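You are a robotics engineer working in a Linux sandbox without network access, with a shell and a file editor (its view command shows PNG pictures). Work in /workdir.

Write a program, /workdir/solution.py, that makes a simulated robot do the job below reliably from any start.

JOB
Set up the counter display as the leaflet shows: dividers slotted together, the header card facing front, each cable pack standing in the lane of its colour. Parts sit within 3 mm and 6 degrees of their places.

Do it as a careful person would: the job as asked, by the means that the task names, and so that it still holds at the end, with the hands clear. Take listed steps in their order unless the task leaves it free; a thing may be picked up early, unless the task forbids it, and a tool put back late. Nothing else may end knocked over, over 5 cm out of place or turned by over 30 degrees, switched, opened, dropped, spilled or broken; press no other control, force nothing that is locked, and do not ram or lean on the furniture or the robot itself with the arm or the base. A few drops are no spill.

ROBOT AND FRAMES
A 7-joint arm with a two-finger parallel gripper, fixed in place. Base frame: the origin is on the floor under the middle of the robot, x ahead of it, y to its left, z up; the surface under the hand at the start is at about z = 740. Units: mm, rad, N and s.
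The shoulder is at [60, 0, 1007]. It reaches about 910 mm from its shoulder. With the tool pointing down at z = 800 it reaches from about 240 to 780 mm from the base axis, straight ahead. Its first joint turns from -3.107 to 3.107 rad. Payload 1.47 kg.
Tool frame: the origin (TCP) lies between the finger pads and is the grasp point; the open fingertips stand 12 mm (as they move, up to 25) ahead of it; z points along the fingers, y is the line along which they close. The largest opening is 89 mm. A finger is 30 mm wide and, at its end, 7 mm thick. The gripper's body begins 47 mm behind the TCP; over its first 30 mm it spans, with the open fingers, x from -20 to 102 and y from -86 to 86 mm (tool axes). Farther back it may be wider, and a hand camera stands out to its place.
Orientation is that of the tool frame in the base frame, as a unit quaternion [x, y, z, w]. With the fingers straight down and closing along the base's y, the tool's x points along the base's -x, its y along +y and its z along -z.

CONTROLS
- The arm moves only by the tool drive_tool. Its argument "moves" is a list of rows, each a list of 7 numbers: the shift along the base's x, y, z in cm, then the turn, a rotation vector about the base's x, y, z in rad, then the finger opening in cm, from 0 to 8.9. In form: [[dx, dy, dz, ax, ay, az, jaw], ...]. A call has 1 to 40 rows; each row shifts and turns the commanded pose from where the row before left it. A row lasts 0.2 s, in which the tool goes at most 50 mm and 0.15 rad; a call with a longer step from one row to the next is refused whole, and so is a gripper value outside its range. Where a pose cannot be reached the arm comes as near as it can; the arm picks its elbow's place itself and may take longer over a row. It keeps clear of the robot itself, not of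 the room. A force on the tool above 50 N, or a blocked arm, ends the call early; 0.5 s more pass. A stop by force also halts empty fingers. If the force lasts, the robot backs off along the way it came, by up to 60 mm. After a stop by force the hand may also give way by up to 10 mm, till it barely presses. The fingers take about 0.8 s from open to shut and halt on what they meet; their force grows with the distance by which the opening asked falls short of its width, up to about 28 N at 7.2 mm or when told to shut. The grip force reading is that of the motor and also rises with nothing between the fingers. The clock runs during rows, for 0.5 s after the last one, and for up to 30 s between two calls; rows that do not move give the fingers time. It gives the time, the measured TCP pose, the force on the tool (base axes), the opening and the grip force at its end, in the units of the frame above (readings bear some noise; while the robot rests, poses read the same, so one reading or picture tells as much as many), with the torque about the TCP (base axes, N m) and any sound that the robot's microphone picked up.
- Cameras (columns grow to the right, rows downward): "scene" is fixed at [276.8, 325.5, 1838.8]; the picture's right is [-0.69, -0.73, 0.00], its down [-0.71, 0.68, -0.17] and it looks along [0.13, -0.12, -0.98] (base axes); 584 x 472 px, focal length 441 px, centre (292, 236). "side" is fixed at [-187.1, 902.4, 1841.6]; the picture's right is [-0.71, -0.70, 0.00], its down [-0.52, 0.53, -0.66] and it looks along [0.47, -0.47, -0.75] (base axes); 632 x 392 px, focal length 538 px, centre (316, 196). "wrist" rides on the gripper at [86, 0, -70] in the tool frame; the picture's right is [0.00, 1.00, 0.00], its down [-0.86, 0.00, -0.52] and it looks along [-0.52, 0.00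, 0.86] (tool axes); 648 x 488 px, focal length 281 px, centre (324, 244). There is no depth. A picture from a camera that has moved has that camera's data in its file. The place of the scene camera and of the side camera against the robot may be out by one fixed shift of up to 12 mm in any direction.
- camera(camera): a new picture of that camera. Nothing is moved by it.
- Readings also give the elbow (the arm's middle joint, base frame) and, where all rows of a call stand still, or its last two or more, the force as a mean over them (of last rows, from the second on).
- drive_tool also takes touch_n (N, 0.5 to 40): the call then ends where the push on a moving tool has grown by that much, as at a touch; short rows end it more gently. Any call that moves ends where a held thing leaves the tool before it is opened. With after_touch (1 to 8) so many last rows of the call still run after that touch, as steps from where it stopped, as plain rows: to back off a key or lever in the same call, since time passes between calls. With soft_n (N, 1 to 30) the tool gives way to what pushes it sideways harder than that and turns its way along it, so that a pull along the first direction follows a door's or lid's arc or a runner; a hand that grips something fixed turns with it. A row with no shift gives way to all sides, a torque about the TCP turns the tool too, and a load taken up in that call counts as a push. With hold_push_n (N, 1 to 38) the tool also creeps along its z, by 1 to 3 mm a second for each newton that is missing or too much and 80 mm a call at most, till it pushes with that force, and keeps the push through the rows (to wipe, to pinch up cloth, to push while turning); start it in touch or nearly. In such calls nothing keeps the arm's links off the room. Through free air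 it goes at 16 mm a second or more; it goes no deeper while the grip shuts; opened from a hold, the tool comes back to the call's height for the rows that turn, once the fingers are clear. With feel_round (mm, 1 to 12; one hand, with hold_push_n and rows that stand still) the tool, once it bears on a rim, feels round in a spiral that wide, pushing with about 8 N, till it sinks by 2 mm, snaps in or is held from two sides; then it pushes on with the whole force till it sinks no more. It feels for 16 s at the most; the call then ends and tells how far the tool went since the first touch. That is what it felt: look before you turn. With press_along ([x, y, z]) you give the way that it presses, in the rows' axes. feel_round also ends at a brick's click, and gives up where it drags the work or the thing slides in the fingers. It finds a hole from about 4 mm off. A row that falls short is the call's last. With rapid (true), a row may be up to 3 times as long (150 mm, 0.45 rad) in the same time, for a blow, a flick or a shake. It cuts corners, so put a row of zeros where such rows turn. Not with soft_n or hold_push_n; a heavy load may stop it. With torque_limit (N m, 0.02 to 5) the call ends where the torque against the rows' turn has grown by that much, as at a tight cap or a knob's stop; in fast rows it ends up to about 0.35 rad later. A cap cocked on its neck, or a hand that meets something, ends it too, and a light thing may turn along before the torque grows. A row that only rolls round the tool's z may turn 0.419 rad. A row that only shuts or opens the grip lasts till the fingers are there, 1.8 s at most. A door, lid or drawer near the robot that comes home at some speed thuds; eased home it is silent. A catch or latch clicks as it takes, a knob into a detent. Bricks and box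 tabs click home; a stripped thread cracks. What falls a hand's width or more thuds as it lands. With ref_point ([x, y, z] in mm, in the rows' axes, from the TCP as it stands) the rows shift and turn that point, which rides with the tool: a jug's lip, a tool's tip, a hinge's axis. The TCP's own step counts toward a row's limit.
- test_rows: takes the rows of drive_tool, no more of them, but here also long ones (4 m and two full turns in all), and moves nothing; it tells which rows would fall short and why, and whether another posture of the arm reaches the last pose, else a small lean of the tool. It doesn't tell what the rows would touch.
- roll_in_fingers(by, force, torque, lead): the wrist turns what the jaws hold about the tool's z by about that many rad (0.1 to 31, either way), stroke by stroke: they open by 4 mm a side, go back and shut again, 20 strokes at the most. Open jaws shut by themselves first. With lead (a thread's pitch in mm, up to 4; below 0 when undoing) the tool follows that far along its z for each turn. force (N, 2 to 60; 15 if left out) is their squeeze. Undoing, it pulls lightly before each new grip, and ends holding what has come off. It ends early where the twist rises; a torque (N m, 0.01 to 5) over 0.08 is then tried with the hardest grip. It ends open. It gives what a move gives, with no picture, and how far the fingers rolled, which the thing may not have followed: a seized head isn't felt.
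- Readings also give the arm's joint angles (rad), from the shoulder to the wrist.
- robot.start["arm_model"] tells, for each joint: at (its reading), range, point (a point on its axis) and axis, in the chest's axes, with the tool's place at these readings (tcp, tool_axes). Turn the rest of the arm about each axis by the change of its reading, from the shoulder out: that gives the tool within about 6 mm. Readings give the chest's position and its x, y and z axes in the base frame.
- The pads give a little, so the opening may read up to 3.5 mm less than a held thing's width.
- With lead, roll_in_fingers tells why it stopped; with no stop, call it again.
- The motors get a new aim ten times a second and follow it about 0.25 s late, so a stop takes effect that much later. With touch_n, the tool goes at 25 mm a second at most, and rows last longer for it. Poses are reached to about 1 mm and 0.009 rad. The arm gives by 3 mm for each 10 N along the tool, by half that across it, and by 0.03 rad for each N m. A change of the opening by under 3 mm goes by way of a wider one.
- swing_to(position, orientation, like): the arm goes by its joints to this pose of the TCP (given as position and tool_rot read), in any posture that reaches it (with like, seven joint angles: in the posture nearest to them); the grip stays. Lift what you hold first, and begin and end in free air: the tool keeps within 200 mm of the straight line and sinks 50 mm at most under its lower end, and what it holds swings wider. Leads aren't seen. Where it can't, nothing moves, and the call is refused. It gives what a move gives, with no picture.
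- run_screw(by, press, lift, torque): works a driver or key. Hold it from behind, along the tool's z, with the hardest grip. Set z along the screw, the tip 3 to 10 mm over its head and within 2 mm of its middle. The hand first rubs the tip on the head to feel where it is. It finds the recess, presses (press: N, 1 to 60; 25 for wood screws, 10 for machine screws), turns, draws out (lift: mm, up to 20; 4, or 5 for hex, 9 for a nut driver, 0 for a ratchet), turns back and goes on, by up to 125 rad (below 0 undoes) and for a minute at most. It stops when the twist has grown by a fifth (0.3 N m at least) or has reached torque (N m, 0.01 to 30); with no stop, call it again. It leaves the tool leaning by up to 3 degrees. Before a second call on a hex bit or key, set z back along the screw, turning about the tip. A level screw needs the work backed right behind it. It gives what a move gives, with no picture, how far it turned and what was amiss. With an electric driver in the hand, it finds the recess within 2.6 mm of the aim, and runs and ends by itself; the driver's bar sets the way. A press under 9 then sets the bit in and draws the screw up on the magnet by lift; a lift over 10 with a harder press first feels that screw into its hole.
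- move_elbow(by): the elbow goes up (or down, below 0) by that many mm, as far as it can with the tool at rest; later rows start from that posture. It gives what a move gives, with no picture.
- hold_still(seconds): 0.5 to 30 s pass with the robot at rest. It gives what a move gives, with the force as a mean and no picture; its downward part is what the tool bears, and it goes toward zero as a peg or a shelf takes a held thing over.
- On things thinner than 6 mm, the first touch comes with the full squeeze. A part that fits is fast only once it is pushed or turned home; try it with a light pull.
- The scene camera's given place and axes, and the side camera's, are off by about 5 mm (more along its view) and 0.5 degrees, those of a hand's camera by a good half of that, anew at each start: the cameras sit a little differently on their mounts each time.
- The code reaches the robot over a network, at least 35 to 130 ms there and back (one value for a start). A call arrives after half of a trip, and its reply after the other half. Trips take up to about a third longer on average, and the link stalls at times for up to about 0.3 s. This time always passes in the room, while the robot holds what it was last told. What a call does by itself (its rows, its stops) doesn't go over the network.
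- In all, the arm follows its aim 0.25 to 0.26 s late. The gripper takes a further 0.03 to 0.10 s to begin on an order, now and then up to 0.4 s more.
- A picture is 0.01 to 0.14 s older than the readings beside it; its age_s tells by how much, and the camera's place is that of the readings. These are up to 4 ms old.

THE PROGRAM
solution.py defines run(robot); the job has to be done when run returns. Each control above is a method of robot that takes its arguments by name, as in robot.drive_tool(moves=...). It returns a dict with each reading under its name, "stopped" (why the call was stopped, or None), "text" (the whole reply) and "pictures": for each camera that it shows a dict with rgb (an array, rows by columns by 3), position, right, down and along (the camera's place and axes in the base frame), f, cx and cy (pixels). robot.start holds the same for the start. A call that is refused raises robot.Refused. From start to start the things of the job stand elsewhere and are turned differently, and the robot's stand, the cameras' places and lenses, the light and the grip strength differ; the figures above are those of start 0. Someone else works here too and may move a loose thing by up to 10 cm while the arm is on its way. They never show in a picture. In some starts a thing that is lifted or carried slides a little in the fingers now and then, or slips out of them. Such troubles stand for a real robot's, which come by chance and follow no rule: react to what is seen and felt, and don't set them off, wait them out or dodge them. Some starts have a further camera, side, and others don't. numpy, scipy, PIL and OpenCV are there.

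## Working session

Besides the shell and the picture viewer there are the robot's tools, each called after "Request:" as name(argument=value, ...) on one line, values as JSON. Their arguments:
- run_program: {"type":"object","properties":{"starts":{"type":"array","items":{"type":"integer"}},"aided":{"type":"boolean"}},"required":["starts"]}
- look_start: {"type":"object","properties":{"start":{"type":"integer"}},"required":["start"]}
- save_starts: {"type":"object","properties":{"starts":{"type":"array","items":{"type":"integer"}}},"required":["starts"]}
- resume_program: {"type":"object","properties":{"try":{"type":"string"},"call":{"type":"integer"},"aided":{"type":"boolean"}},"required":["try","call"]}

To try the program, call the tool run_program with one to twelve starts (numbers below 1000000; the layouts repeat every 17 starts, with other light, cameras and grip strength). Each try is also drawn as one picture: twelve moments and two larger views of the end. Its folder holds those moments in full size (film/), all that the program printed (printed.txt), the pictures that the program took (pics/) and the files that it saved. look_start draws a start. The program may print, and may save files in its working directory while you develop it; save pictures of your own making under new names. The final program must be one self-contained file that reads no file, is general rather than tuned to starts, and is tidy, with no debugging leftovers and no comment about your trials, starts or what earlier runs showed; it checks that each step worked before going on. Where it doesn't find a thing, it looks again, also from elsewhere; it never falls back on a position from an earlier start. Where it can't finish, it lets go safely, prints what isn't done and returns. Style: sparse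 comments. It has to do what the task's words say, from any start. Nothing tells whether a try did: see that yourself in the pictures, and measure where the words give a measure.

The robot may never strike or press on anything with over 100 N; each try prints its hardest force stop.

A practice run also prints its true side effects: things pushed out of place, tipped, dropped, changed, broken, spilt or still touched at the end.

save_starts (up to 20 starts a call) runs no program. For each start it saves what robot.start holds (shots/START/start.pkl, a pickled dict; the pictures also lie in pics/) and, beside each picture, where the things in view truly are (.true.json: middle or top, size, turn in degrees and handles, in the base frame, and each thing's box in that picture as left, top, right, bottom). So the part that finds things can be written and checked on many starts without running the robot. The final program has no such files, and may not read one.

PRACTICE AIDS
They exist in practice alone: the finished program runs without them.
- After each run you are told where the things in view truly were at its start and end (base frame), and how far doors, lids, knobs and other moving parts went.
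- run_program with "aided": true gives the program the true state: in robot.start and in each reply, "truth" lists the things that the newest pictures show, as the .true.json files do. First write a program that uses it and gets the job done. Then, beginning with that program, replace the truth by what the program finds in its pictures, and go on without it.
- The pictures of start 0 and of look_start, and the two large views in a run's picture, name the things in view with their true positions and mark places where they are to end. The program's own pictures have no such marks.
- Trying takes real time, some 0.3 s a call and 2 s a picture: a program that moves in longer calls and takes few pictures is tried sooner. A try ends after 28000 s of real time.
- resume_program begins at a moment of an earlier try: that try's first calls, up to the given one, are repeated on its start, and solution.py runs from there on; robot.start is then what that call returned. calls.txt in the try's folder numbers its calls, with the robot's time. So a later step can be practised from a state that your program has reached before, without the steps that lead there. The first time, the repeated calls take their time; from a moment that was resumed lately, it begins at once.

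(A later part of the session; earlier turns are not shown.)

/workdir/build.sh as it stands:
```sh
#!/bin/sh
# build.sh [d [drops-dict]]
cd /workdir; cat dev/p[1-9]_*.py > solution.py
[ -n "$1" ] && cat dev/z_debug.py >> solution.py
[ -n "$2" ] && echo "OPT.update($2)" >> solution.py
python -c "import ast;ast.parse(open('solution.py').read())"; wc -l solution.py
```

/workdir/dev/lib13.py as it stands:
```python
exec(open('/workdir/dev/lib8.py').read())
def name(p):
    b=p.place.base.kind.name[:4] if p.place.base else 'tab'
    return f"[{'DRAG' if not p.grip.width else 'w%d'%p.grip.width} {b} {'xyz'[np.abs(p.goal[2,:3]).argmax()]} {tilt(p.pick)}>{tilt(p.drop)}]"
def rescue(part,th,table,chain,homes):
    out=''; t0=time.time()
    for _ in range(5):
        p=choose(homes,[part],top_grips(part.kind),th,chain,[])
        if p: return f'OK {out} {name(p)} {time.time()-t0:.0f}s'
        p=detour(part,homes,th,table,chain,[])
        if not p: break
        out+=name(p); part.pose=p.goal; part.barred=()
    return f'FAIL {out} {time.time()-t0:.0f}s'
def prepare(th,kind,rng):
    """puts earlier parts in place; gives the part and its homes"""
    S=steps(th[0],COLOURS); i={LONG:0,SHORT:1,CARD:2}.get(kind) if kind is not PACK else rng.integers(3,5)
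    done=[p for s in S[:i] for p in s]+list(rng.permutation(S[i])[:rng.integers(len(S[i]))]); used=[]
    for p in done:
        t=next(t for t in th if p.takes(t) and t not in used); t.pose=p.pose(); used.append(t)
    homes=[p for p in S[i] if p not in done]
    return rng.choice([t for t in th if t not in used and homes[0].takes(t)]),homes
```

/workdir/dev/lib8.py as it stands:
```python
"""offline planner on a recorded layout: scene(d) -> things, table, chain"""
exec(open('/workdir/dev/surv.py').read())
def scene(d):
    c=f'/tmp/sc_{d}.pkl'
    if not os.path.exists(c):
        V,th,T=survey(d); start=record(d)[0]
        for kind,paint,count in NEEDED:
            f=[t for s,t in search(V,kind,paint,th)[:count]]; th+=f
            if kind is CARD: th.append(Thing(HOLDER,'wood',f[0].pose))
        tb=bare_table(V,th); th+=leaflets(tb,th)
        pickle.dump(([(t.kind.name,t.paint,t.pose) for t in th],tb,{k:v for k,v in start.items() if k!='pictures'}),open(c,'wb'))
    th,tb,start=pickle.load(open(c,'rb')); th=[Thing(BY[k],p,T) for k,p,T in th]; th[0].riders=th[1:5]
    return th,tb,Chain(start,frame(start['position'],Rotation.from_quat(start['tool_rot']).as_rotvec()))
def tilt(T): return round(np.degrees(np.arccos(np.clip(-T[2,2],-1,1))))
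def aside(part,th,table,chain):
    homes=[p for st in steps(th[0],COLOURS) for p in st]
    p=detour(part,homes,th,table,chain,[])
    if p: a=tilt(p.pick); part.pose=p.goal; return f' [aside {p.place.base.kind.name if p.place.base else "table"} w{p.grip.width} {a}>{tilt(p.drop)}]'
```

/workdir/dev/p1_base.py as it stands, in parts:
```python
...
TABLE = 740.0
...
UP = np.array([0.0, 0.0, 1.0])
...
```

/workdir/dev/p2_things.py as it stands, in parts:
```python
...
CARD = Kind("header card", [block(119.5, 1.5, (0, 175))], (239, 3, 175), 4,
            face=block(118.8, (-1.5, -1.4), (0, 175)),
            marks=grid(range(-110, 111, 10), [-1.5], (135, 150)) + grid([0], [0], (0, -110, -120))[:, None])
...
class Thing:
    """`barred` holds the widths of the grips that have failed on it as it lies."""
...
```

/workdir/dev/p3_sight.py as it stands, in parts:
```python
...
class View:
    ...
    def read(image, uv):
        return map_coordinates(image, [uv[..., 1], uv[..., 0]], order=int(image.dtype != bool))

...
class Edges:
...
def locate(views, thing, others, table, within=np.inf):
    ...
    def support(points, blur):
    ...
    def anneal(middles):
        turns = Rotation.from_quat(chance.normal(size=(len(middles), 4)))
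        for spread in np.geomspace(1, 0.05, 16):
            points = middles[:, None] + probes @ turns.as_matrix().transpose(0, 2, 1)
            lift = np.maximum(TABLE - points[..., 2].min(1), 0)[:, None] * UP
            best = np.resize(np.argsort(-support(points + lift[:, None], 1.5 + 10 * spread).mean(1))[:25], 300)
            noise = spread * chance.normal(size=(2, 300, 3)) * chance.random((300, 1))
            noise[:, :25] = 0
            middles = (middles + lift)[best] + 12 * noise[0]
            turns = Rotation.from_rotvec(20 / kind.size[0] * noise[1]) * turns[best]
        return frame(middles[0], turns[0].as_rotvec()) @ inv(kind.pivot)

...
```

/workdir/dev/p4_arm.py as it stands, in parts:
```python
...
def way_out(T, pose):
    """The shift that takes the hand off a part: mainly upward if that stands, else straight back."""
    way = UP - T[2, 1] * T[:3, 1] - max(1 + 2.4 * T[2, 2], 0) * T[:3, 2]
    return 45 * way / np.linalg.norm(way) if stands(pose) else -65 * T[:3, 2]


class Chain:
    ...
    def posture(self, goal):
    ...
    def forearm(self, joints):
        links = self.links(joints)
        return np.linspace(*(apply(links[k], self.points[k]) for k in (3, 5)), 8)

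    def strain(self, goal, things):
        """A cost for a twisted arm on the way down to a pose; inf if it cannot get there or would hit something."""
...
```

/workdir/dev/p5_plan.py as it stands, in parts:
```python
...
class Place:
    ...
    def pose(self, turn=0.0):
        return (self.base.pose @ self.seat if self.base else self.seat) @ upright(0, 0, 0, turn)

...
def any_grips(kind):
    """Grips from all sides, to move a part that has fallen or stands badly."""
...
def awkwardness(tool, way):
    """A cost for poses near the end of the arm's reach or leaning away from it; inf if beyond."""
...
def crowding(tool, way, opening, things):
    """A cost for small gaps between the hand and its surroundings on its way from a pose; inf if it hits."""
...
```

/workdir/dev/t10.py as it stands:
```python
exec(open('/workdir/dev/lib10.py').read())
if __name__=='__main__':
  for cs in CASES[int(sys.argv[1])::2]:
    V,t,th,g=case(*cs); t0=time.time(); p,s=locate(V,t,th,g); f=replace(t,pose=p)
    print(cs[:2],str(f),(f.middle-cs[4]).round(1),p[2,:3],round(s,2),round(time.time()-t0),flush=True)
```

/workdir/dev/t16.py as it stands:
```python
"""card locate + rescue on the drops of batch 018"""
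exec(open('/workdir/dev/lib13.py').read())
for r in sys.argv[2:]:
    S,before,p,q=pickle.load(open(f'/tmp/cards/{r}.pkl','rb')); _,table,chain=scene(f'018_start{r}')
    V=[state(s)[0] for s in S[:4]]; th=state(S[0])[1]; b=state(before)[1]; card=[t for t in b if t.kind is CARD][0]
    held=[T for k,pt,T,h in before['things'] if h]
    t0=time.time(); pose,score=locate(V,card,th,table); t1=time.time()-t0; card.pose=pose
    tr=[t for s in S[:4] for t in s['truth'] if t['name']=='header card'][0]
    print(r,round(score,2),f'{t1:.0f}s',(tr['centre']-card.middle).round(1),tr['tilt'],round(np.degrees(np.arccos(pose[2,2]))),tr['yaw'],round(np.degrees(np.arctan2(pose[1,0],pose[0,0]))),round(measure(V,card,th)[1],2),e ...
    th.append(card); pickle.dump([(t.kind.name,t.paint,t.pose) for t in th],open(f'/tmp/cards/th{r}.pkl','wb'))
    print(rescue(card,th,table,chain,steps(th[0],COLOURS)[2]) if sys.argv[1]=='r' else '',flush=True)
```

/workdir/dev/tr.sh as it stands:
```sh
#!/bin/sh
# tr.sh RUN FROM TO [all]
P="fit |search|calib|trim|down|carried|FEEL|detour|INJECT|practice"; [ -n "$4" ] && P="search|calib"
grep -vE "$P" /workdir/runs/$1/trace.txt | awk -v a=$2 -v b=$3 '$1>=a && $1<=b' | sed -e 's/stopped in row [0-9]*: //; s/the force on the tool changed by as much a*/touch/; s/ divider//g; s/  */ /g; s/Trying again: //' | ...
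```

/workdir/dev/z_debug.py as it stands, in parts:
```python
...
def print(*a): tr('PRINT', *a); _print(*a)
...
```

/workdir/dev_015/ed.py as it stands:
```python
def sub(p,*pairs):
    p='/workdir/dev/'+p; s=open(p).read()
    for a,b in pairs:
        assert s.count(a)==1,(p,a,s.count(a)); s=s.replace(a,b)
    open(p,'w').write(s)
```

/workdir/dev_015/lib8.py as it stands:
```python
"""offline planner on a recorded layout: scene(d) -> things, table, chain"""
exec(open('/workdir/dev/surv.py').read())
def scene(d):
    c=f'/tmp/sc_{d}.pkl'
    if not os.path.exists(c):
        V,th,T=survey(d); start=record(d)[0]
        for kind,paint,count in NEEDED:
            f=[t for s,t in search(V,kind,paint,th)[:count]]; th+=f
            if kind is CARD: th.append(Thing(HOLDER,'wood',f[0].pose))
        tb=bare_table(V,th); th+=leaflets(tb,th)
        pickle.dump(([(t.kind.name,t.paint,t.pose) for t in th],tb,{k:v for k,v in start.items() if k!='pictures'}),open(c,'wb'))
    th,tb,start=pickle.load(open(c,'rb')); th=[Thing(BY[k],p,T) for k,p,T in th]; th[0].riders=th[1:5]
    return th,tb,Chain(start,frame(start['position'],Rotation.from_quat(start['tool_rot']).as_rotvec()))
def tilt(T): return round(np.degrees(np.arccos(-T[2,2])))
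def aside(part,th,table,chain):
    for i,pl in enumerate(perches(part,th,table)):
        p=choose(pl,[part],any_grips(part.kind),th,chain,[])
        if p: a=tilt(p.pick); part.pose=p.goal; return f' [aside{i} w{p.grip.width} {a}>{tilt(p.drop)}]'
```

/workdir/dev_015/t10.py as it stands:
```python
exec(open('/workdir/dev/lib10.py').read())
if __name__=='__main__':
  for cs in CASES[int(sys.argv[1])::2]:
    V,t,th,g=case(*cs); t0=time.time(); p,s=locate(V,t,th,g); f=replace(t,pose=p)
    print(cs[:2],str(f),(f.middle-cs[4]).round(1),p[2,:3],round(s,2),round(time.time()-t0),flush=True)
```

```bash
cd /workdir && (python dev/t10.py 0 > /tmp/b0 2>&1 & python dev/t10.py 1 > /tmp/b1 2>&1; wait); python - <<'E'
exec(open('dev/ed.py').read())
sub('p3_sight.py',('''        for spread in np.geomspace(1, 0.05, 16):
            points = middles[:, None] + probes @ turns.as_matrix().transpose(0, 2, 1)
            lift = np.maximum(TABLE - points[..., 2].min(1), 0)[:, None] * UP
            best = np.resize(np.argsort(-support(points + lift[:, None], 1.5 + 10 * spread).mean(1))[:25], 300)
            noise = spread * chance.normal(size=(2, 300, 3)) * chance.random((300, 1))
            noise[:, :25] = 0
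            middles = (middles + lift)[best] + 12 * noise[0]
            turns = Rotation.from_rotvec(20 / kind.size[0] * noise[1]) * turns[best]
''','''        for spread in np.geomspace(1, 0.05, 26):
            offsets = probes @ turns.as_matrix().transpose(0, 2, 1)
            middles[:, 2] = np.maximum(middles[:, 2], TABLE - offsets[..., 2].min(1))
            edge, beyond = (support(middles[:, None] + points, 1.5 + 10 * spread).mean(1)
                            for points in (offsets, 1.2 * offsets[:, :30]))
            best = np.resize(np.argsort(0.4 * beyond - edge)[:25], 300)
            noise = spread * chance.normal(size=(2, 300, 3)) * chance.random((300, 1))
            noise[:, :25] = 0
            middles = middles[best] + (8 + kind.size[2] / 10) * noise[0]
            turns = Rotation.from_rotvec(0.3 * noise[1]) * turns[best]
'''))
E
(python dev/t10.py 0 > /tmp/c0 2>&1 & python dev/t10.py 1 > /tmp/c1 2>&1; wait); paste -d'|' <(cat /tmp/b0 /tmp/b1) <(cat /tmp/c0 /tmp/c1 | sed 's/^[^[]*\[/[/'); python dev/t16.py n 102 104 106 108 > /tmp/o1 2>&1 & python dev/t16.py n 109 110 112 113 > /tmp/o2 2>&1; wait; cat /tmp/o1 /tmp/o2
```

```text
('014_start37', 149) short divider [-0.3  0.1  0. ] [-0.   -0.02  1.  ] 0.85 6|[-0.3  0.1  0. ] [-0.   -0.02  1.  ] 0.85 5
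('014_start37', 149) short divider [-0.5  0.4  0.1] [ 0.   -0.01  1.  ] 0.85 5|[-0.5  0.4  0.1] [ 0.   -0.01  1.  ] 0.85 6
('014_start33', 330) blue cable pack [-0.4 -0.6  0.3] [-0.01 -0.96  0.29] 0.91 5|[-0.4 -0.6  0.3] [0.01 0.96 0.29] 0.91 6
('014_start33', 563) blue cable pack [ 0.4 -0.1  0.8] [0. 1. 0.] 1.03 5|[ 0.4 -0.1  0.8] [0. 1. 0.] 1.03 6
('014_start19', 403) blue cable pack [-0.3 -0.1  0.3] [0. 1. 0.] 0.69 5|[-0.3 -0.1  0.3] [0. 1. 0.] 0.69 6
('014_start37', 165) short divider [-0.7 -0.  -0.8] [0.   0.02 1.  ] 0.81 5|[-0.7 -0.  -0.8] [0.   0.02 1.  ] 0.81 5
('014_start33', 314) blue cable pack [-0.6 -0.4  0.9] [-0.04 -0.95  0.3 ] 0.88 5|[-0.6 -0.4  0.9] [-0.04 -0.95  0.3 ] 0.88 6
('014_start33', 375) blue cable pack [-0.  -0.4  0.3] [ 0.02 -0.96  0.29] 0.85 5|[-0.  -0.4  0.3] [ 0.02 -0.96  0.29] 0.84 6
('014_start19', 403) yellow cable pack [-0.1  0.1 -0.1] [-0.76 -0.02  0.65] 0.86 5|[-0.1  0.1 -0.1] [-0.76 -0.02  0.65] 0.86 6
102 0.75 17s [0.2 0.3 2. ] 1 0 -90.0 -90 0.84 
104 0.64 20s [-0.7 -0.3  1.2] 0 0 -90.0 -90 0.81 
106 0.79 17s [-0.9  0.1 -0.9] 57 58 -144.0 -144 0.82 
108 0.66 18s [-1.  -0.3  0.2] 97 97 -24.0 -24 0.57 
109 0.74 20s [-1.9 -0.1  3.1] 70 70 -96.0 -96 0.64 
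110 0.66 17s [ 0.  -0.1  1.1] 29 28 -86.0 -86 0.66 
112 0.78 20s [ 0.4 -0.7 -0. ] 104 104 -44.0 -44 0.89 
113 0.73 17s [-0.2 -0.1  0.8] 39 39 -90.0 -91 0.71 
```

```bash
cd /workdir && cat > /tmp/x.py <<'E'
exec(open('/workdir/dev/lib13.py').read())
r=int(sys.argv[1]); _,table,chain=scene(f'018_start{r}'); th=[Thing(BY[k],p,T) for k,p,T in pickle.load(open(f'/tmp/cards/th{r}.pkl','rb'))]; card=th[-1]
from collections import Counter
C=Counter()
for g in any_grips(CARD):
    T=card.pose@g.tool; w=way_out(T,card.pose)
    if awkwardness(T,w)==np.inf: C['up' if T[2,2]>.1 else 'reach']+=1; continue
    if crowding(T,w,16,[])==np.inf: C['table']+=1; continue
    bad=[str(t) for t in th if crowding(T,w,16,[t])==np.inf]
    if bad: C[bad[0]]+=1; continue
    s=chain.strain(T,th); C['strain' if s==np.inf else 'ok']+=1
    if s==np.inf and C['strain']<6: q=chain.posture(T); print(T[:3,3].round(),T[:3,2],q.round(2),chain.forearm(q)[:,2].min()-TABLE)
print(C)
E
python /tmp/x.py 108;python /tmp/x.py 112; python dev/t16.py r 106 109
```

```text
Counter({'reach': 200, 'table': 90, 'up': 70})
Counter({'up': 150, 'table': 142, 'reach': 68})
106 0.79 19s [-0.9  0.1 -0.9] 57 58 -144.0 -144 0.82 OK  [w3 stan z 61>10] 1s
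109 0.74 21s [-1.9 -0.1  3.1] 70 70 -96.0 -96 0.64 OK  [w3 stan z 66>20] 1s
```

```bash
cd /workdir; rm -f runs/018_start{102,104,108,109,110,113}/pics/* ; ./build.sh d "drops={'header card':.5,'cable pack':.25},most=3,moved=.1,cap=1000,late=28,wall=2400"
```

```text
1765 solution.py
```

Request:
run_program(starts=[119,120,121,122,123,124,125,126,127,128,132,133], aided=true)

```text
start 119: the program ran to its end; ended at 1159 s after 614 calls; force stops 0; side effects: none; picture: runs/019_start119/film.png
truly, at the start (base frame, mm): display stand middle [491.0, 271.0, 769.0], turned -85.0 degrees; long divider middle [510.0, 580.0, 770.0], turned -90.0 degrees; short divider middle [460.0, 640.0, 770.0], turned -90.0 degrees; short divider middle [460.0, 520.0, 770.0], turned -90.0 degrees; short divider middle [560.0, 580.0, 770.0], turned -90.0 degrees; header card middle [579.0, 0.0, 831.0], turned -90.0 degrees; red cable pack middle [317.0, 21.0, 791.0], turned -164.0 degrees; red cable pack middle [353.0, -83.0, 791.0], turned -96.0 degrees; yellow cable pack middle [404.0, 91.0, 791.0], turned -85.0 degrees; yellow cable pack middle [511.0, -160.0, 791.0], turned -63.0 degrees; blue cable pack middle [429.0, -54.0, 791.0], turned -71.0 degrees; blue cable pack middle [330.0, 174.0, 791.0], turned -80.0 degrees; orange cable pack middle [511.0, 29.0, 791.0], turned -105.0 degrees; orange cable pack middle [283.0, 94.0, 791.0], turned -98.0 degrees
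truly, at the end (base frame, mm): display stand middle [493.0, 270.0, 769.0], turned -84.0 degrees; long divider middle [489.0, 270.0, 770.0], turned -84.0 degrees; short divider middle [489.0, 270.0, 770.0], turned -174.0 degrees; short divider middle [494.0, 210.0, 770.0], turned -174.0 degrees; short divider middle [483.0, 329.0, 770.0], turned -174.0 degrees; header card middle [537.0, 274.0, 831.0], turned -84.0 degrees; red cable pack middle [502.0, 362.0, 795.0], turned 97.0 degrees; red cable pack middle [458.0, 358.0, 795.0], turned 94.0 degrees; yellow cable pack middle [464.0, 297.0, 795.0], turned -86.0 degrees; yellow cable pack middle [506.0, 302.0, 795.0], turned -82.0 degrees; blue cable pack middle [515.0, 242.0, 795.0], turned -84.0 degrees; blue cable pack middle [471.0, 237.0, 795.0], turned 95.0 degrees; orange cable pack middle [519.0, 182.0, 795.0], turned -83.0 degrees; orange cable pack middle [476.0, 178.0, 795.0], turned 96.0 degrees
Trying again: the yellow cable pack is not where it was.
Trying again: the orange cable pack is not where it was.
Trying again: the part slipped out.
The display is set up.

start 120: the program ran to its end; ended at 1089 s after 614 calls; force stops 0; side effects: none; picture: runs/019_start120/film.png
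truly, at the start (base frame, mm): display stand middle [416.0, 181.0, 769.0], turned -112.0 degrees; long divider middle [510.0, 480.0, 770.0], turned -90.0 degrees; short divider middle [460.0, 540.0, 770.0], turned -90.0 degrees; short divider middle [460.0, 420.0, 770.0], turned -90.0 degrees; short divider middle [560.0, 480.0, 770.0], turned -90.0 degrees; header card middle [579.0, -100.0, 831.0], turned -90.0 degrees; red cable pack middle [499.0, -78.0, 791.0], turned -85.0 degrees; red cable pack middle [345.0, -191.0, 791.0], turned -87.0 degrees; yellow cable pack middle [384.0, -15.0, 791.0], turned -63.0 degrees; yellow cable pack middle [397.0, -254.0, 791.0], turned -93.0 degrees; blue cable pack middle [290.0, -105.0, 791.0], turned -98.0 degrees; blue cable pack middle [481.0, -2.0, 791.0], turned -75.0 degrees; orange cable pack middle [505.0, -146.0, 791.0], turned -130.0 degrees; orange cable pack middle [292.0, -34.0, 791.0], turned -95.0 degrees
truly, at the end (base frame, mm): display stand middle [419.0, 181.0, 769.0], turned -112.0 degrees; long divider middle [415.0, 183.0, 770.0], turned -113.0 degrees; short divider middle [392.0, 127.0, 770.0], turned 157.0 degrees; short divider middle [415.0, 183.0, 770.0], turned 158.0 degrees; short divider middle [438.0, 238.0, 770.0], turned 157.0 degrees; header card middle [459.0, 164.0, 831.0], turned -112.0 degrees; red cable pack middle [427.0, 274.0, 795.0], turned -116.0 degrees; red cable pack middle [468.0, 258.0, 795.0], turned -115.0 degrees; yellow cable pack middle [406.0, 219.0, 795.0], turned -111.0 degrees; yellow cable pack middle [445.0, 203.0, 795.0], turned -110.0 degrees; blue cable pack middle [383.0, 163.0, 795.0], turned 67.0 degrees; blue cable pack middle [424.0, 146.0,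 795.0], turned -114.0 degrees; orange cable pack middle [401.0, 92.0, 795.0], turned -110.0 degrees; orange cable pack middle [360.0, 109.0, 795.0], turned 70.0 degrees
Trying again: the red cable pack is not where it was.
Trying again: the part slipped out.
The display is set up.

start 121: the program ran to its end; ended at 1455 s after 830 calls; force stops 0; side effects: none; picture: runs/019_start121/film.png
truly, at the start (base frame, mm): display stand middle [444.0, 258.0, 769.0], turned -97.0 degrees; long divider middle [510.0, 530.0, 770.0], turned -90.0 degrees; short divider middle [460.0, 590.0, 770.0], turned -90.0 degrees; short divider middle [460.0, 470.0, 770.0], turned -90.0 degrees; short divider middle [560.0, 530.0, 770.0], turned -90.0 degrees; header card middle [579.0, -50.0, 831.0], turned -90.0 degrees; red cable pack middle [447.0, -12.0, 791.0], turned -97.0 degrees; red cable pack middle [364.0, -17.0, 791.0], turned -44.0 degrees; yellow cable pack middle [406.0, 59.0, 791.0], turned -79.0 degrees; yellow cable pack middle [467.0, -122.0, 791.0], turned -75.0 degrees; blue cable pack middle [307.0, -187.0, 791.0], turned -51.0 degrees; blue cable pack middle [483.0, 88.0, 791.0], turned -86.0 degrees; orange cable pack middle [505.0, -30.0, 791.0], turned -89.0 degrees; orange cable pack middle [294.0, -32.0, 791.0], turned -72.0 degrees
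truly, at the end (base frame, mm): display stand middle [446.0, 258.0, 769.0], turned -96.0 degrees; long divider middle [441.0, 258.0, 770.0], turned -97.0 degrees; short divider middle [434.0, 199.0, 770.0], turned 173.0 degrees; short divider middle [442.0, 259.0, 770.0], turned 174.0 degrees; short divider middle [448.0, 318.0, 770.0], turned 174.0 degrees; header card middle [491.0, 252.0, 831.0], turned -96.0 degrees; red cable pack middle [429.0, 352.0, 795.0], turned 86.0 degrees; red cable pack middle [472.0, 345.0, 795.0], turned 85.0 degrees; yellow cable pack middle [423.0, 288.0, 795.0], turned 82.0 degrees; yellow cable pack middle [467.0, 286.0, 795.0], turned -96.0 degrees; blue cable pack middle [461.0, 223.0, 795.0], turned -96.0 degrees; blue cable pack middle [416.0, 233.0, 795.0], turned 82.0 degrees; orange cable pack middle [452.0, 166.0, 795.0], turned 85.0 degrees; orange cable pack middle [409.0, 171.0, 795.0], turned 84.0 degrees
Trying again: the blue cable pack is not where it was.
Trying again: the yellow cable pack is not where it was.
Trying again: the part slipped out.
Trying again: the red cable pack was not gripped.
Trying again: the hand met something near the yellow cable pack.
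Trying again: the hand met something near the yellow cable pack.
Trying again: the hand met something near the yellow cable pack.
Trying again: the hand met something near the yellow cable pack.
Trying again: the hand met something near the yellow cable pack.
Trying again: the hand met something near the yellow cable pack.
CUT OFF

start 122: the program ran to its end; ended at 1233 s after 658 calls; force stops 0; side effects: none; picture: runs/019_start122/film.png
truly, at the start (base frame, mm): display stand middle [220.0, 467.0, 769.0], turned -47.0 degrees; long divider middle [57.0, 735.0, 770.0], turned -45.0 degrees; short divider middle [-21.0, 742.0, 770.0], turned -45.0 degrees; short divider middle [64.0, 658.0, 770.0], turned -45.0 degrees; short divider middle [92.0, 771.0, 770.0], turned -45.0 degrees; header card middle [515.0, 374.0, 831.0], turned -45.0 degrees; red cable pack middle [389.0, 274.0, 791.0], turned -42.0 degrees; red cable pack middle [317.0, 184.0, 791.0], turned -54.0 degrees; yellow cable pack middle [224.0, 290.0, 791.0], turned -50.0 degrees; yellow cable pack middle [458.0, 121.0, 791.0], turned -47.0 degrees; blue cable pack middle [399.0, 67.0, 791.0], turned -27.0 degrees; blue cable pack middle [396.0, 401.0, 791.0], turned -56.0 degrees; orange cable pack middle [467.0, 255.0, 791.0], turned -58.0 degrees; orange cable pack middle [343.0, 235.0, 791.0], turned -56.0 degrees
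truly, at the end (base frame, mm): display stand middle [222.0, 468.0, 769.0], turned -47.0 degrees; long divider middle [219.0, 465.0, 770.0], turned -47.0 degrees; short divider middle [219.0, 465.0, 770.0], turned -137.0 degrees; short divider middle [260.0, 421.0, 770.0], turned -137.0 degrees; short divider middle [178.0, 508.0, 770.0], turned -137.0 degrees; header card middle [253.0, 497.0, 831.0], turned -47.0 degrees; red cable pack middle [141.0, 515.0, 795.0], turned 132.0 degrees; red cable pack middle [171.0, 545.0, 795.0], turned 132.0 degrees; yellow cable pack middle [181.0, 470.0, 795.0], turned -48.0 degrees; yellow cable pack middle [214.0, 502.0, 795.0], turned -45.0 degrees; blue cable pack middle [256.0, 459.0, 795.0], turned -46.0 degrees; blue cable pack middle [223.0, 428.0, 795.0], turned 135.0 degrees; orange cable pack middle [296.0, 414.0, 795.0], turned 135.0 degrees; orange cable pack middle [264.0, 384.0, 795.0], turned 133.0 degrees
Trying again: the part slipped out.
Trying again: the orange cable pack is not where it was.
Trying again: the orange cable pack was not gripped.
Trying again: the red cable pack was not gripped.
The display is set up.

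start 123: the program ran to its end; ended at 1320 s after 721 calls; force stops 0; side effects: none; picture: runs/019_start123/film.png
truly, at the start (base frame, mm): display stand middle [308.0, 522.0, 769.0], turned -151.0 degrees; long divider middle [127.0, 735.0, 770.0], turned -45.0 degrees; short divider middle [50.0, 742.0, 770.0], turned -45.0 degrees; short divider middle [134.0, 658.0, 770.0], turned -45.0 degrees; short divider middle [163.0, 771.0, 770.0], turned -45.0 degrees; header card middle [586.0, 374.0, 831.0], turned -45.0 degrees; red cable pack middle [425.0, 342.0, 791.0], turned 52.0 degrees; red cable pack middle [431.0, 168.0, 791.0], turned -47.0 degrees; yellow cable pack middle [369.0, 294.0, 791.0], turned -4.0 degrees; yellow cable pack middle [581.0, 162.0, 791.0], turned -12.0 degrees; blue cable pack middle [489.0, 80.0, 791.0], turned 103.0 degrees; blue cable pack middle [454.0, 432.0, 791.0], turned 170.0 degrees; orange cable pack middle [550.0, 287.0, 791.0], turned -57.0 degrees; orange cable pack middle [301.0, 231.0, 791.0], turned -41.0 degrees
truly, at the end (base frame, mm): display stand middle [308.0, 521.0, 769.0], turned -151.0 degrees; long divider middle [306.0, 524.0, 770.0], turned -151.0 degrees; short divider middle [306.0, 524.0, 770.0], turned -61.0 degrees; short divider middle [254.0, 495.0, 770.0], turned -61.0 degrees; short divider middle [359.0, 553.0, 770.0], turned -62.0 degrees; header card middle [329.0, 482.0, 831.0], turned -151.0 degrees; red cable pack middle [396.0, 549.0, 795.0], turned 31.0 degrees; red cable pack middle [375.0, 587.0, 795.0], turned 30.0 degrees; yellow cable pack middle [322.0, 557.0, 795.0], turned -151.0 degrees; yellow cable pack middle [343.0, 519.0, 795.0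], turned -154.0 degrees; blue cable pack middle [270.0, 529.0, 795.0], turned -151.0 degrees; blue cable pack middle [292.0, 489.0, 795.0], turned 29.0 degrees; orange cable pack middle [238.0, 462.0, 795.0], turned -149.0 degrees; orange cable pack middle [218.0, 501.0, 795.0], turned 30.0 degrees; leaflet middle [490.0, 823.0, 873.0], turned -54.0 degrees
Trying again: the part slipped out.
Trying again: the part slipped out.
Trying again: the part slipped out.
The display is set up.

start 124: the program ran to its end; ended at 1498 s after 772 calls; force stops 0; side effects: none; picture: runs/019_start124/film.png
truly, at the start (base frame, mm): display stand middle [343.0, 486.0, 769.0], turned 58.0 degrees; long divider middle [127.0, 735.0, 770.0], turned -45.0 degrees; short divider middle [50.0, 742.0, 770.0], turned -45.0 degrees; short divider middle [134.0, 658.0, 770.0], turned -45.0 degrees; short divider middle [163.0, 771.0, 770.0], turned -45.0 degrees; header card middle [586.0, 374.0, 831.0], turned -45.0 degrees; red cable pack middle [471.0, 298.0, 791.0], turned -25.0 degrees; red cable pack middle [389.0, 196.0, 791.0], turned -29.0 degrees; yellow cable pack middle [370.0, 310.0, 791.0], turned -71.0 degrees; yellow cable pack middle [611.0, 204.0, 791.0], turned -61.0 degrees; blue cable pack middle [548.0, 142.0, 791.0], turned 153.0 degrees; blue cable pack middle [431.0, 401.0, 791.0], turned -66.0 degrees; orange cable pack middle [561.0, 286.0, 791.0], turned -19.0 degrees; orange cable pack middle [262.0, 281.0, 791.0], turned -46.0 degrees
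truly, at the end (base frame, mm): display stand middle [343.0, 486.0, 769.0], turned 58.0 degrees; long divider middle [346.0, 484.0, 770.0], turned -122.0 degrees; short divider middle [346.0, 484.0, 770.0], turned 149.0 degrees; short divider middle [378.0, 535.0, 770.0], turned 148.0 degrees; short divider middle [314.0, 433.0, 770.0], turned 148.0 degrees; header card middle [305.0, 509.0, 831.0], turned 58.0 degrees; red cable pack middle [281.0, 418.0, 795.0], turned 60.0 degrees; red cable pack middle [319.0, 396.0, 795.0], turned 55.0 degrees; yellow cable pack middle [313.0, 470.0, 795.0], turned 61.0 degrees; yellow cable pack middle [350.0, 448.0, 795.0], turned -124.0 degrees; blue cable pack middle [343.0, 522.0, 795.0], turned -124.0 degrees; blue cable pack middle [381.0, 498.0, 795.0], turned 59.0 degrees; orange cable pack middle [375.0, 572.0, 795.0], turned 60.0 degrees; orange cable pack middle [413.0, 549.0, 795.0], turned 57.0 degrees
Trying again: the part slipped out.
Trying again: the red cable pack is not where it was.
Trying again: the part slipped out.
Trying again: the red cable pack was not gripped.
Trying again: the blue cable pack was not gripped.
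Trying again: the yellow cable pack was not gripped.
The display is set up.

start 125: the program ran to its end; ended at 1672 s after 807 calls; force stops 0; side effects: none; picture: runs/019_start125/film.png
truly, at the start (base frame, mm): display stand middle [314.0, 501.0, 769.0], turned -27.0 degrees; long divider middle [163.0, 771.0, 770.0], turned -45.0 degrees; short divider middle [85.0, 778.0, 770.0], turned -45.0 degrees; short divider middle [170.0, 693.0, 770.0], turned -45.0 degrees; short divider middle [198.0, 806.0, 770.0], turned -45.0 degrees; header card middle [622.0, 409.0, 831.0], turned -45.0 degrees; red cable pack middle [431.0, 346.0, 791.0], turned -55.0 degrees; red cable pack middle [510.0, 278.0, 791.0], turned -29.0 degrees; yellow cable pack middle [293.0, 339.0, 791.0], turned -39.0 degrees; yellow cable pack middle [583.0, 239.0, 791.0], turned -38.0 degrees; blue cable pack middle [575.0, 148.0, 791.0], turned -133.0 degrees; blue cable pack middle [525.0, 415.0, 791.0], turned -72.0 degrees; orange cable pack middle [595.0, 308.0, 791.0], turned -40.0 degrees; orange cable pack middle [422.0, 251.0, 791.0], turned -26.0 degrees
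truly, at the end (base frame, mm): display stand middle [315.0, 502.0, 769.0], turned -27.0 degrees; long divider middle [314.0, 499.0, 770.0], turned -27.0 degrees; short divider middle [367.0, 471.0, 770.0], turned -117.0 degrees; short divider middle [313.0, 498.0, 770.0], turned -117.0 degrees; short divider middle [260.0, 526.0, 770.0], turned -117.0 degrees; header card middle [392.0, 650.0, 741.0], turned -27.0 degrees; red cable pack middle [431.0, 346.0, 791.0], turned -55.0 degrees; red cable pack middle [510.0, 278.0, 791.0], turned -29.0 degrees; yellow cable pack middle [293.0, 339.0, 791.0], turned -39.0 degrees; yellow cable pack middle [583.0, 239.0, 791.0], turned -38.0 degrees; blue cable pack middle [575.0, 148.0, 791.0], turned -133.0 degrees; blue cable pack middle [526.0, 415.0, 791.0], turned -72.0 degrees; orange cable pack middle [595.0, 308.0, 791.0], turned -40.0 degrees; orange cable pack middle [422.0, 251.0, 791.0], turned -26.0 degrees
Trying again: the part slipped out.
Trying again: there is no way to bring the header card.
Trying again: there is no way to bring the header card.
Trying again: there is no way to bring the header card.
Trying again: there is no way to bring the header card.
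Trying again: there is no way to bring the header card.
Trying again: there is no way to bring the header card.
Trying again: there is no way to bring the header card.
Trying again: there is no way to bring the header card.
Trying again: there is no way to bring the header card.
Trying again: there is no way to bring the header card.
Trying again: there is no way to bring the header card.
Trying again: there is no way to bring the header card.
Trying again: there is no way to bring the header card.
Stopped: a step would not work.
Not done: header card; red pack, back row; yellow pack, back row; blue pack, back row; orange pack, back row; red pack, front row; yellow pack, front row; blue pack, front row; orange pack, front row.

start 126: the program ran to its end; ended at 1707 s after 882 calls; force stops 0; side effects: none; picture: runs/019_start126/film.png
truly, at the start (base frame, mm): display stand middle [452.0, 158.0, 769.0], turned -65.0 degrees; long divider middle [510.0, 430.0, 770.0], turned -90.0 degrees; short divider middle [460.0, 490.0, 770.0], turned -90.0 degrees; short divider middle [460.0, 370.0, 770.0], turned -90.0 degrees; short divider middle [560.0, 430.0, 770.0], turned -90.0 degrees; header card middle [579.0, -150.0, 831.0], turned -90.0 degrees; red cable pack middle [520.0, -164.0, 791.0], turned -105.0 degrees; red cable pack middle [318.0, -162.0, 791.0], turned -97.0 degrees; yellow cable pack middle [379.0, -75.0, 791.0], turned -11.0 degrees; yellow cable pack middle [530.0, -304.0, 791.0], turned -76.0 degrees; blue cable pack middle [304.0, -289.0, 791.0], turned 36.0 degrees; blue cable pack middle [516.0, -67.0, 791.0], turned -80.0 degrees; orange cable pack middle [430.0, -197.0, 791.0], turned -39.0 degrees; orange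 cable pack middle [289.0, -80.0, 791.0], turned -85.0 degrees
truly, at the end (base frame, mm): display stand middle [462.0, 163.0, 769.0], turned -67.0 degrees; long divider middle [459.0, 161.0, 770.0], turned -67.0 degrees; short divider middle [434.0, 217.0, 770.0], turned -157.0 degrees; short divider middle [458.0, 162.0, 770.0], turned -157.0 degrees; short divider middle [482.0, 107.0, 770.0], turned -157.0 degrees; header card middle [504.0, 181.0, 831.0], turned -67.0 degrees; red cable pack middle [520.0, -164.0, 791.0], turned -105.0 degrees; red cable pack middle [443.0, 253.0, 795.0], turned -68.0 degrees; yellow cable pack middle [401.0, -3.0, 755.0], turned -21.0 degrees; yellow cable pack middle [466.0, 197.0, 795.0], turned -70.0 degrees; blue cable pack middle [304.0, -289.0, 791.0], turned 36.0 degrees; blue cable pack middle [490.0, 142.0, 795.0], turned -67.0 degrees; orange cable pack middle [514.0, 87.0, 795.0], turned -67.0 degrees; orange cable pack middle [289.0, -80.0, 791.0], turned -85.0 degrees; leaflet middle [799.0, 280.0, 873.0], turned -76.0 degrees
Trying again: the part slipped out.
Trying again: the part slipped out.
Trying again: the orange cable pack was not gripped.
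Trying again: the part slipped out.
Trying again: the yellow cable pack does not go in.
Trying again: the part slipped out.
CUT OFF

start 127: the program ran to its end; ended at 1753 s after 897 calls; force stops 0; side effects: none; picture: runs/019_start127/film.png
truly, at the start (base frame, mm): display stand middle [412.0, 135.0, 769.0], turned 168.0 degrees; long divider middle [510.0, 430.0, 770.0], turned -90.0 degrees; short divider middle [460.0, 490.0, 770.0], turned -90.0 degrees; short divider middle [460.0, 370.0, 770.0], turned -90.0 degrees; short divider middle [560.0, 430.0, 770.0], turned -90.0 degrees; header card middle [579.0, -150.0, 831.0], turned -90.0 degrees; red cable pack middle [394.0, -106.0, 791.0], turned -63.0 degrees; red cable pack middle [334.0, -184.0, 791.0], turned -118.0 degrees; yellow cable pack middle [325.0, 14.0, 791.0], turned -71.0 degrees; yellow cable pack middle [452.0, -226.0, 791.0], turned -58.0 degrees; blue cable pack middle [396.0, -311.0, 791.0], turned 76.0 degrees; blue cable pack middle [432.0, -30.0, 791.0], turned -128.0 degrees; orange cable pack middle [506.0, -104.0, 791.0], turned -85.0 degrees; orange cable pack middle [298.0, -52.0, 791.0], turned 171.0 degrees
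truly, at the end (base frame, mm): display stand middle [414.0, 135.0, 769.0], turned 168.0 degrees; long divider middle [415.0, 139.0, 770.0], turned 168.0 degrees; short divider middle [474.0, 126.0, 770.0], turned 78.0 degrees; short divider middle [356.0, 151.0, 770.0], turned -102.0 degrees; short divider middle [415.0, 138.0, 770.0], turned -102.0 degrees; header card middle [405.0, 92.0, 831.0], turned 168.0 degrees; red cable pack middle [500.0, 100.0, 795.0], turned 171.0 degrees; red cable pack middle [508.0, 142.0, 795.0], turned -11.0 degrees; yellow cable pack middle [449.0, 154.0, 795.0], turned -11.0 degrees; yellow cable pack middle [440.0, 110.0, 795.0], turned 168.0 degrees; blue cable pack middle [390.0, 167.0, 795.0], turned -10.0 degrees; blue cable pack middle [381.0, 123.0, 795.0], turned 166.0 degrees; orange cable pack middle [323.0, 136.0, 795.0], turned 171.0 degrees; orange cable pack middle [331.0, 179.0, 795.0], turned -13.0 degrees; leaflet middle [766.0, 279.0, 873.0], turned -92.0 degrees
Trying again: the part slipped out.
Trying again: the part slipped out.
Trying again: the part slipped out.
Trying again: the orange cable pack was not gripped.
Trying again: the red cable pack was not gripped.
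Trying again: the orange cable pack was not gripped.
CUT OFF

start 128: the program ran to its end; ended at 1249 s after 635 calls; force stops 0; side effects: none; picture: runs/019_start128/film.png
truly, at the start (base frame, mm): display stand middle [503.0, 93.0, 769.0], turned -46.0 degrees; long divider middle [510.0, 380.0, 770.0], turned -90.0 degrees; short divider middle [460.0, 440.0, 770.0], turned -90.0 degrees; short divider middle [460.0, 320.0, 770.0], turned -90.0 degrees; short divider middle [560.0, 380.0, 770.0], turned -90.0 degrees; header card middle [579.0, -200.0, 831.0], turned -90.0 degrees; red cable pack middle [485.0, -165.0, 791.0], turned 7.0 degrees; red cable pack middle [380.0, -159.0, 791.0], turned -80.0 degrees; yellow cable pack middle [418.0, -79.0, 791.0], turned -57.0 degrees; yellow cable pack middle [526.0, -345.0, 791.0], turned -77.0 degrees; blue cable pack middle [283.0, -230.0, 791.0], turned 100.0 degrees; blue cable pack middle [519.0, -79.0, 791.0], turned 125.0 degrees; orange cable pack middle [515.0, -262.0, 791.0], turned -91.0 degrees; orange cable pack middle [304.0, -107.0, 791.0], turned -70.0 degrees
truly, at the end (base frame, mm): display stand middle [504.0, 93.0, 769.0], turned -46.0 degrees; long divider middle [501.0, 90.0, 770.0], turned 134.0 degrees; short divider middle [459.0, 133.0, 770.0], turned -136.0 degrees; short divider middle [500.0, 90.0, 770.0], turned -136.0 degrees; short divider middle [542.0, 47.0, 770.0], turned -136.0 degrees; header card middle [535.0, 123.0, 831.0], turned -46.0 degrees; red cable pack middle [454.0, 170.0, 795.0], turned 134.0 degrees; red cable pack middle [422.0, 139.0, 795.0], turned -45.0 degrees; yellow cable pack middle [463.0, 97.0, 795.0], turned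 -44.0 degrees; yellow cable pack middle [496.0, 127.0, 795.0], turned -44.0 degrees; blue cable pack middle [538.0, 83.0, 795.0], turned 133.0 degrees; blue cable pack middle [506.0, 53.0, 795.0], turned 133.0 degrees; orange cable pack middle [578.0, 41.0, 795.0], turned -45.0 degrees; orange cable pack middle [547.0, 10.0, 795.0], turned 135.0 degrees; leaflet middle [810.0, 217.0, 873.0], turned -71.0 degrees
Trying again: the part slipped out.
Trying again: the part slipped out.
The display is set up.

start 132: the program ran to its end; ended at 1014 s after 556 calls; force stops 0; side effects: none; picture: runs/019_start132/film.png
truly, at the start (base frame, mm): display stand middle [432.0, 202.0, 769.0], turned 68.0 degrees; long divider middle [510.0, 480.0, 770.0], turned -90.0 degrees; short divider middle [460.0, 540.0, 770.0], turned -90.0 degrees; short divider middle [460.0, 420.0, 770.0], turned -90.0 degrees; short divider middle [560.0, 480.0, 770.0], turned -90.0 degrees; header card middle [579.0, -100.0, 831.0], turned -90.0 degrees; red cable pack middle [433.0, -97.0, 791.0], turned -110.0 degrees; red cable pack middle [344.0, -124.0, 791.0], turned -97.0 degrees; yellow cable pack middle [385.0, 1.0, 791.0], turned -89.0 degrees; yellow cable pack middle [504.0, -265.0, 791.0], turned -59.0 degrees; blue cable pack middle [327.0, -224.0, 791.0], turned -50.0 degrees; blue cable pack middle [445.0, 10.0, 791.0], turned 21.0 degrees; orange cable pack middle [518.0, -126.0, 791.0], turned -95.0 degrees; orange cable pack middle [290.0, -53.0, 791.0], turned -75.0 degrees; leaflet middle [790.0, 353.0, 873.0], turned -100.0 degrees
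truly, at the end (base frame, mm): display stand middle [433.0, 202.0, 769.0], turned 68.0 degrees; long divider middle [437.0, 201.0, 770.0], turned -112.0 degrees; short divider middle [414.0, 145.0, 770.0], turned 158.0 degrees; short divider middle [437.0, 201.0, 770.0], turned 158.0 degrees; short divider middle [459.0, 257.0, 770.0], turned 158.0 degrees; header card middle [392.0, 218.0, 831.0], turned 68.0 degrees; red cable pack middle [384.0, 125.0, 795.0], turned -115.0 degrees; red cable pack middle [424.0, 109.0, 795.0], turned -113.0 degrees; yellow cable pack middle [445.0, 164.0, 795.0], turned -115.0 degrees; yellow cable pack middle [405.0, 181.0, 795.0], turned 69.0 degrees; blue cable pack middle [427.0, 237.0, 795.0], turned 67.0 degrees; blue cable pack middle [468.0, 221.0, 795.0], turned -112.0 degrees; orange cable pack middle [490.0, 275.0, 795.0], turned -109.0 degrees; orange cable pack middle [450.0, 293.0, 795.0], turned -112.0 degrees; leaflet middle [790.0, 353.0, 873.0], turned -100.0 degrees
Trying again: the part slipped out.
The display is set up.

start 133: the program ran to its end; ended at 1155 s after 482 calls; force stops 0; side effects: none; picture: runs/019_start133/film.png
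truly, at the start (base frame, mm): display stand middle [485.0, 250.0, 769.0], turned -86.0 degrees; long divider middle [510.0, 530.0, 770.0], turned -90.0 degrees; short divider middle [460.0, 590.0, 770.0], turned -90.0 degrees; short divider middle [460.0, 470.0, 770.0], turned -90.0 degrees; short divider middle [560.0, 530.0, 770.0], turned -90.0 degrees; header card middle [579.0, -50.0, 831.0], turned -90.0 degrees; red cable pack middle [527.0, 15.0, 791.0], turned -101.0 degrees; red cable pack middle [380.0, -75.0, 791.0], turned -75.0 degrees; yellow cable pack middle [335.0, 42.0, 791.0], turned -121.0 degrees; yellow cable pack middle [404.0, -187.0, 791.0], turned -58.0 degrees; blue cable pack middle [293.0, -158.0, 791.0], turned -56.0 degrees; blue cable pack middle [443.0, 67.0, 791.0], turned -161.0 degrees; orange cable pack middle [451.0, -95.0, 791.0], turned -93.0 degrees; orange cable pack middle [316.0, -30.0, 791.0], turned -87.0 degrees
truly, at the end (base frame, mm): display stand middle [489.0, 251.0, 769.0], turned -87.0 degrees; long divider middle [485.0, 251.0, 770.0], turned -87.0 degrees; short divider middle [490.0, 191.0, 770.0], turned -176.0 degrees; short divider middle [486.0, 251.0, 770.0], turned -177.0 degrees; short divider middle [482.0, 311.0, 770.0], turned -176.0 degrees; header card middle [733.0, -53.0, 741.0], turned -90.0 degrees; red cable pack middle [527.0, 15.0, 791.0], turned -101.0 degrees; red cable pack middle [380.0, -75.0, 791.0], turned -75.0 degrees; yellow cable pack middle [335.0, 42.0, 791.0], turned -121.0 degrees; yellow cable pack middle [404.0, -187.0, 791.0], turned -58.0 degrees; blue cable pack middle [293.0, -158.0, 791.0], turned -56.0 degrees; blue cable pack middle [443.0, 67.0, 791.0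], turned -161.0 degrees; orange cable pack middle [451.0, -95.0, 791.0], turned -93.0 degrees; orange cable pack middle [316.0, -30.0, 791.0], turned -87.0 degrees
Trying again: the part slipped out.
CUT OFF
```

```bash
cd /workdir; for r in 121 122 124 127; do echo == $r; dev/tr.sh 019_start$r 260 1000 | grep -B5 -E "not gripped|met some" | grep -vE "^--" | head -26; done
```

```text
== 121
602 held 39.40 [-0.5 0.3 -1. -0.2 -0.1 0.1]
614 stop: touch [ 1. -0.3 -0.4] [466.3 345.5 853.3]
614 seated [-0.1 -0.8 -2.6 -0.3 0. 0.2] w 39.40
617 BELIEF [-58.1 19.9]
617 PLAN red pack, front row | red cable pack [374. 374. 795.] tilts 11 11 w 40 to [430. 350. 796.] [-0. 0. 1.]
625 PRINT the red cable pack was not gripped.
685 INSPECT yellow pack, front row False [ 2.9 -0.6 -0.1 -0. -0. -0.1]
685 INSPECT blue pack, front row True [-1.5 -1.3 -0. 0. 0. 2.1]
685 INSPECT orange pack, front row True [ 0. -1.6 -0. 0. 0. 2.4]
685 PLAN yellow pack, front row | yellow cable pack [422. 288. 795.] tilts 11 11 w 40 to [423. 291. 796.] [-0. 0. 1.]
691 stop: touch [0. 0. 0.5] [417.7 288.6 861. ]
693 PRINT the hand met something near the yellow cable pack.
709 PLAN yellow pack, front row | yellow cable pack [422. 288. 796.] tilts 24 24 w 40 to [423. 291. 796.] [-0. 0. 1.]
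715 stop: touch [-1.7 0.9 0.4] [412.9 289.5 858.4]
717 PRINT the hand met something near the yellow cable pack.
733 PLAN yellow pack, front row | yellow cable pack [423. 287. 796.] tilts 0 0 w 40 to [423. 291. 796.] [-0. 0. 1.]
739 stop: touch [-0.8 -0.8 1.4] [421.2 287.7 861.4]
741 PRINT the hand met something near the yellow cable pack.
757 PLAN yellow pack, front row | yellow cable pack [422. 287. 796.] tilts 20 20 w 40 to [423. 290. 796.] [-0. 0. 1.]
763 stop: touch [-0.3 0.6 0.3] [413.9 288.4 858.9]
765 PRINT the hand met something near the yellow cable pack.
781 PLAN yellow pack, front row | yellow cable pack [423. 287. 796.] tilts 24 24 w 40 to [423. 291. 796.] [-0. 0. 1.]
787 stop: touch [-0.4 0.2 1.1] [413.7 289.4 858.1]
789 PRINT the hand met something near the yellow cable pack.
805 PLAN yellow pack, front row | yellow cable pack [422. 288. 796.] tilts 12 12 w 40 to [423. 290. 796.] [-0. 0. 1.]
811 stop: touch [ 0.2 -0.5 0.3] [417.9 288.2 860.6]
== 122
472 PLAN yellow pack, front row | yellow cable pack [225. 290. 791.] tilts 11 11 w 40 to [182. 472. 795.] [-0. -0. 1.]
479 held 39.30 [-0.3 -0.5 -0.3 -0. -0. 0.1]
493 seated [ 0.3 0.2 -2.4 0.2 -0. -0.2] w 39.30
496 BELIEF [ 74.6 -52.5]
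496 PLAN orange pack, front row | orange cable pack [418. 182. 791.] tilts 11 11 w 40 to [265. 384. 795.] [0. 0. 1.]
504 PRINT the orange cable pack was not gripped.
543 held 39.10 [ 0.5 0.4 0.5 -0. -0. -0.2]
558 stop: touch [-0.2 -0.6 0.5] [260.1 380. 857.5]
558 seated [ 0. 0.3 -2.2 0.1 -0. 0.3] w 39.10
561 BELIEF [-38.5 19.9]
561 PLAN red pack, front row | red cable pack [350. 294. 791.] tilts 11 11 w 40 to [141. 515. 795.] [0. 0. 1.]
570 PRINT the red cable pack was not gripped.
== 124
414 LOCATE red cable pack 4 0.91 [312.5 222.9 755.3] up [ -0. -100. -0.] TRUE [-0.5 0.1 -0.3] 90
430 LOCATE red cable pack 4 0.91 [312.5 223.2 754.7] up [ -0. 100. 0.] TRUE [-0.5 -0.2 0.3] 90
430 REVIEW red cable pack [312.5 223.2 754.7] up [ -0. 100. 0.] TRUE [-0.5 -0.2 0.3] 90
430 BELIEF [73.1 50.9]
430 PLAN red pack, back row | red cable pack [544. 349. 791.] tilts 11 11 w 40 to [280. 420. 795.] [-0. -0. 1.]
440 PRINT the red cable pack was not gripped.
548 INSPECT yellow pack, back row True [ 0. 1.6 -0. -0. -0. 1.9]
548 INSPECT blue pack, back row True [ 0.2 -0.5 0. -0. 0. -2.4]
548 INSPECT orange pack, back row True [-0. 0.8 0. -0. -0. 3.3]
548 BELIEF [19.2 73.7]
548 PLAN blue pack, front row | blue cable pack [450. 474. 791.] tilts 11 11 w 40 to [380. 498. 795.] [-0. -0. 1.]
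557 PRINT the blue cable pack was not gripped.
612 PLAN orange pack, front row | orange cable pack [263. 280. 791.] tilts 11 11 w 40 to [412. 549. 795.] [-0. -0. 1.]
619 held 39.20 [-1. -0.3 -0. 0.1 -0.1 0. ]
635 seated [-0.2 0.3 -0.6 -0.1 0.2 -0.1] w 39.20
638 BELIEF [-42.3 70.7]
638 PLAN yellow pack, front row | yellow cable pack [569. 274. 791.] tilts 11 11 w 40 to [349. 447. 795.] [0. 0. 1.]
646 PRINT the yellow cable pack was not gripped.
== 127
564 held 38.90 [-0.1 -0.1 -0.5 0.1 0. 0.1]
580 stop: touch [ 0.5 -0.5 0.3] [441.5 117.8 855.1]
580 seated [-0.4 0.3 1.6 0.1 0.1 0. ] w 38.90
583 BELIEF [-25.1 -40.6]
583 PLAN orange pack, back row | orange cable pack [ 480. -145. 791.] tilts 11 11 w 40 to [322. 135. 795.] [-0. -0. 1.]
592 PRINT the orange cable pack was not gripped.
715 held 39.50 [-0.3 -0.5 -0.1 0.2 0.1 0.1]
729 stop: touch [-0.4 0.5 1.3] [391.1 172. 852.5]
729 seated [ 0. 0.3 -0.3 -0.2 -0.1 0.2] w 39.50
732 BELIEF [-73.8 -42.1]
732 PLAN red pack, front row | red cable pack [ 259. -226. 791.] tilts 11 11 w 40 to [508. 143. 795.] [0. 0. 1.]
740 PRINT the red cable pack was not gripped.
779 held 39.30 [-0.3 0.8 -1.1 -0.2 0. -0.1]
797 stop: touch [ 0.1 -0.6 0.1] [509.3 150. 853.1]
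797 seated [-0. 0.1 -1.5 0.1 0.1 0.1] w 39.10
800 BELIEF [ 33.8 -56.4]
800 PLAN orange pack, front row | orange cable pack [ 332. -109. 791.] tilts 11 11 w 40 to [332. 178. 795.] [-0. -0. 1.]
808 PRINT the orange cable pack was not gripped.
```

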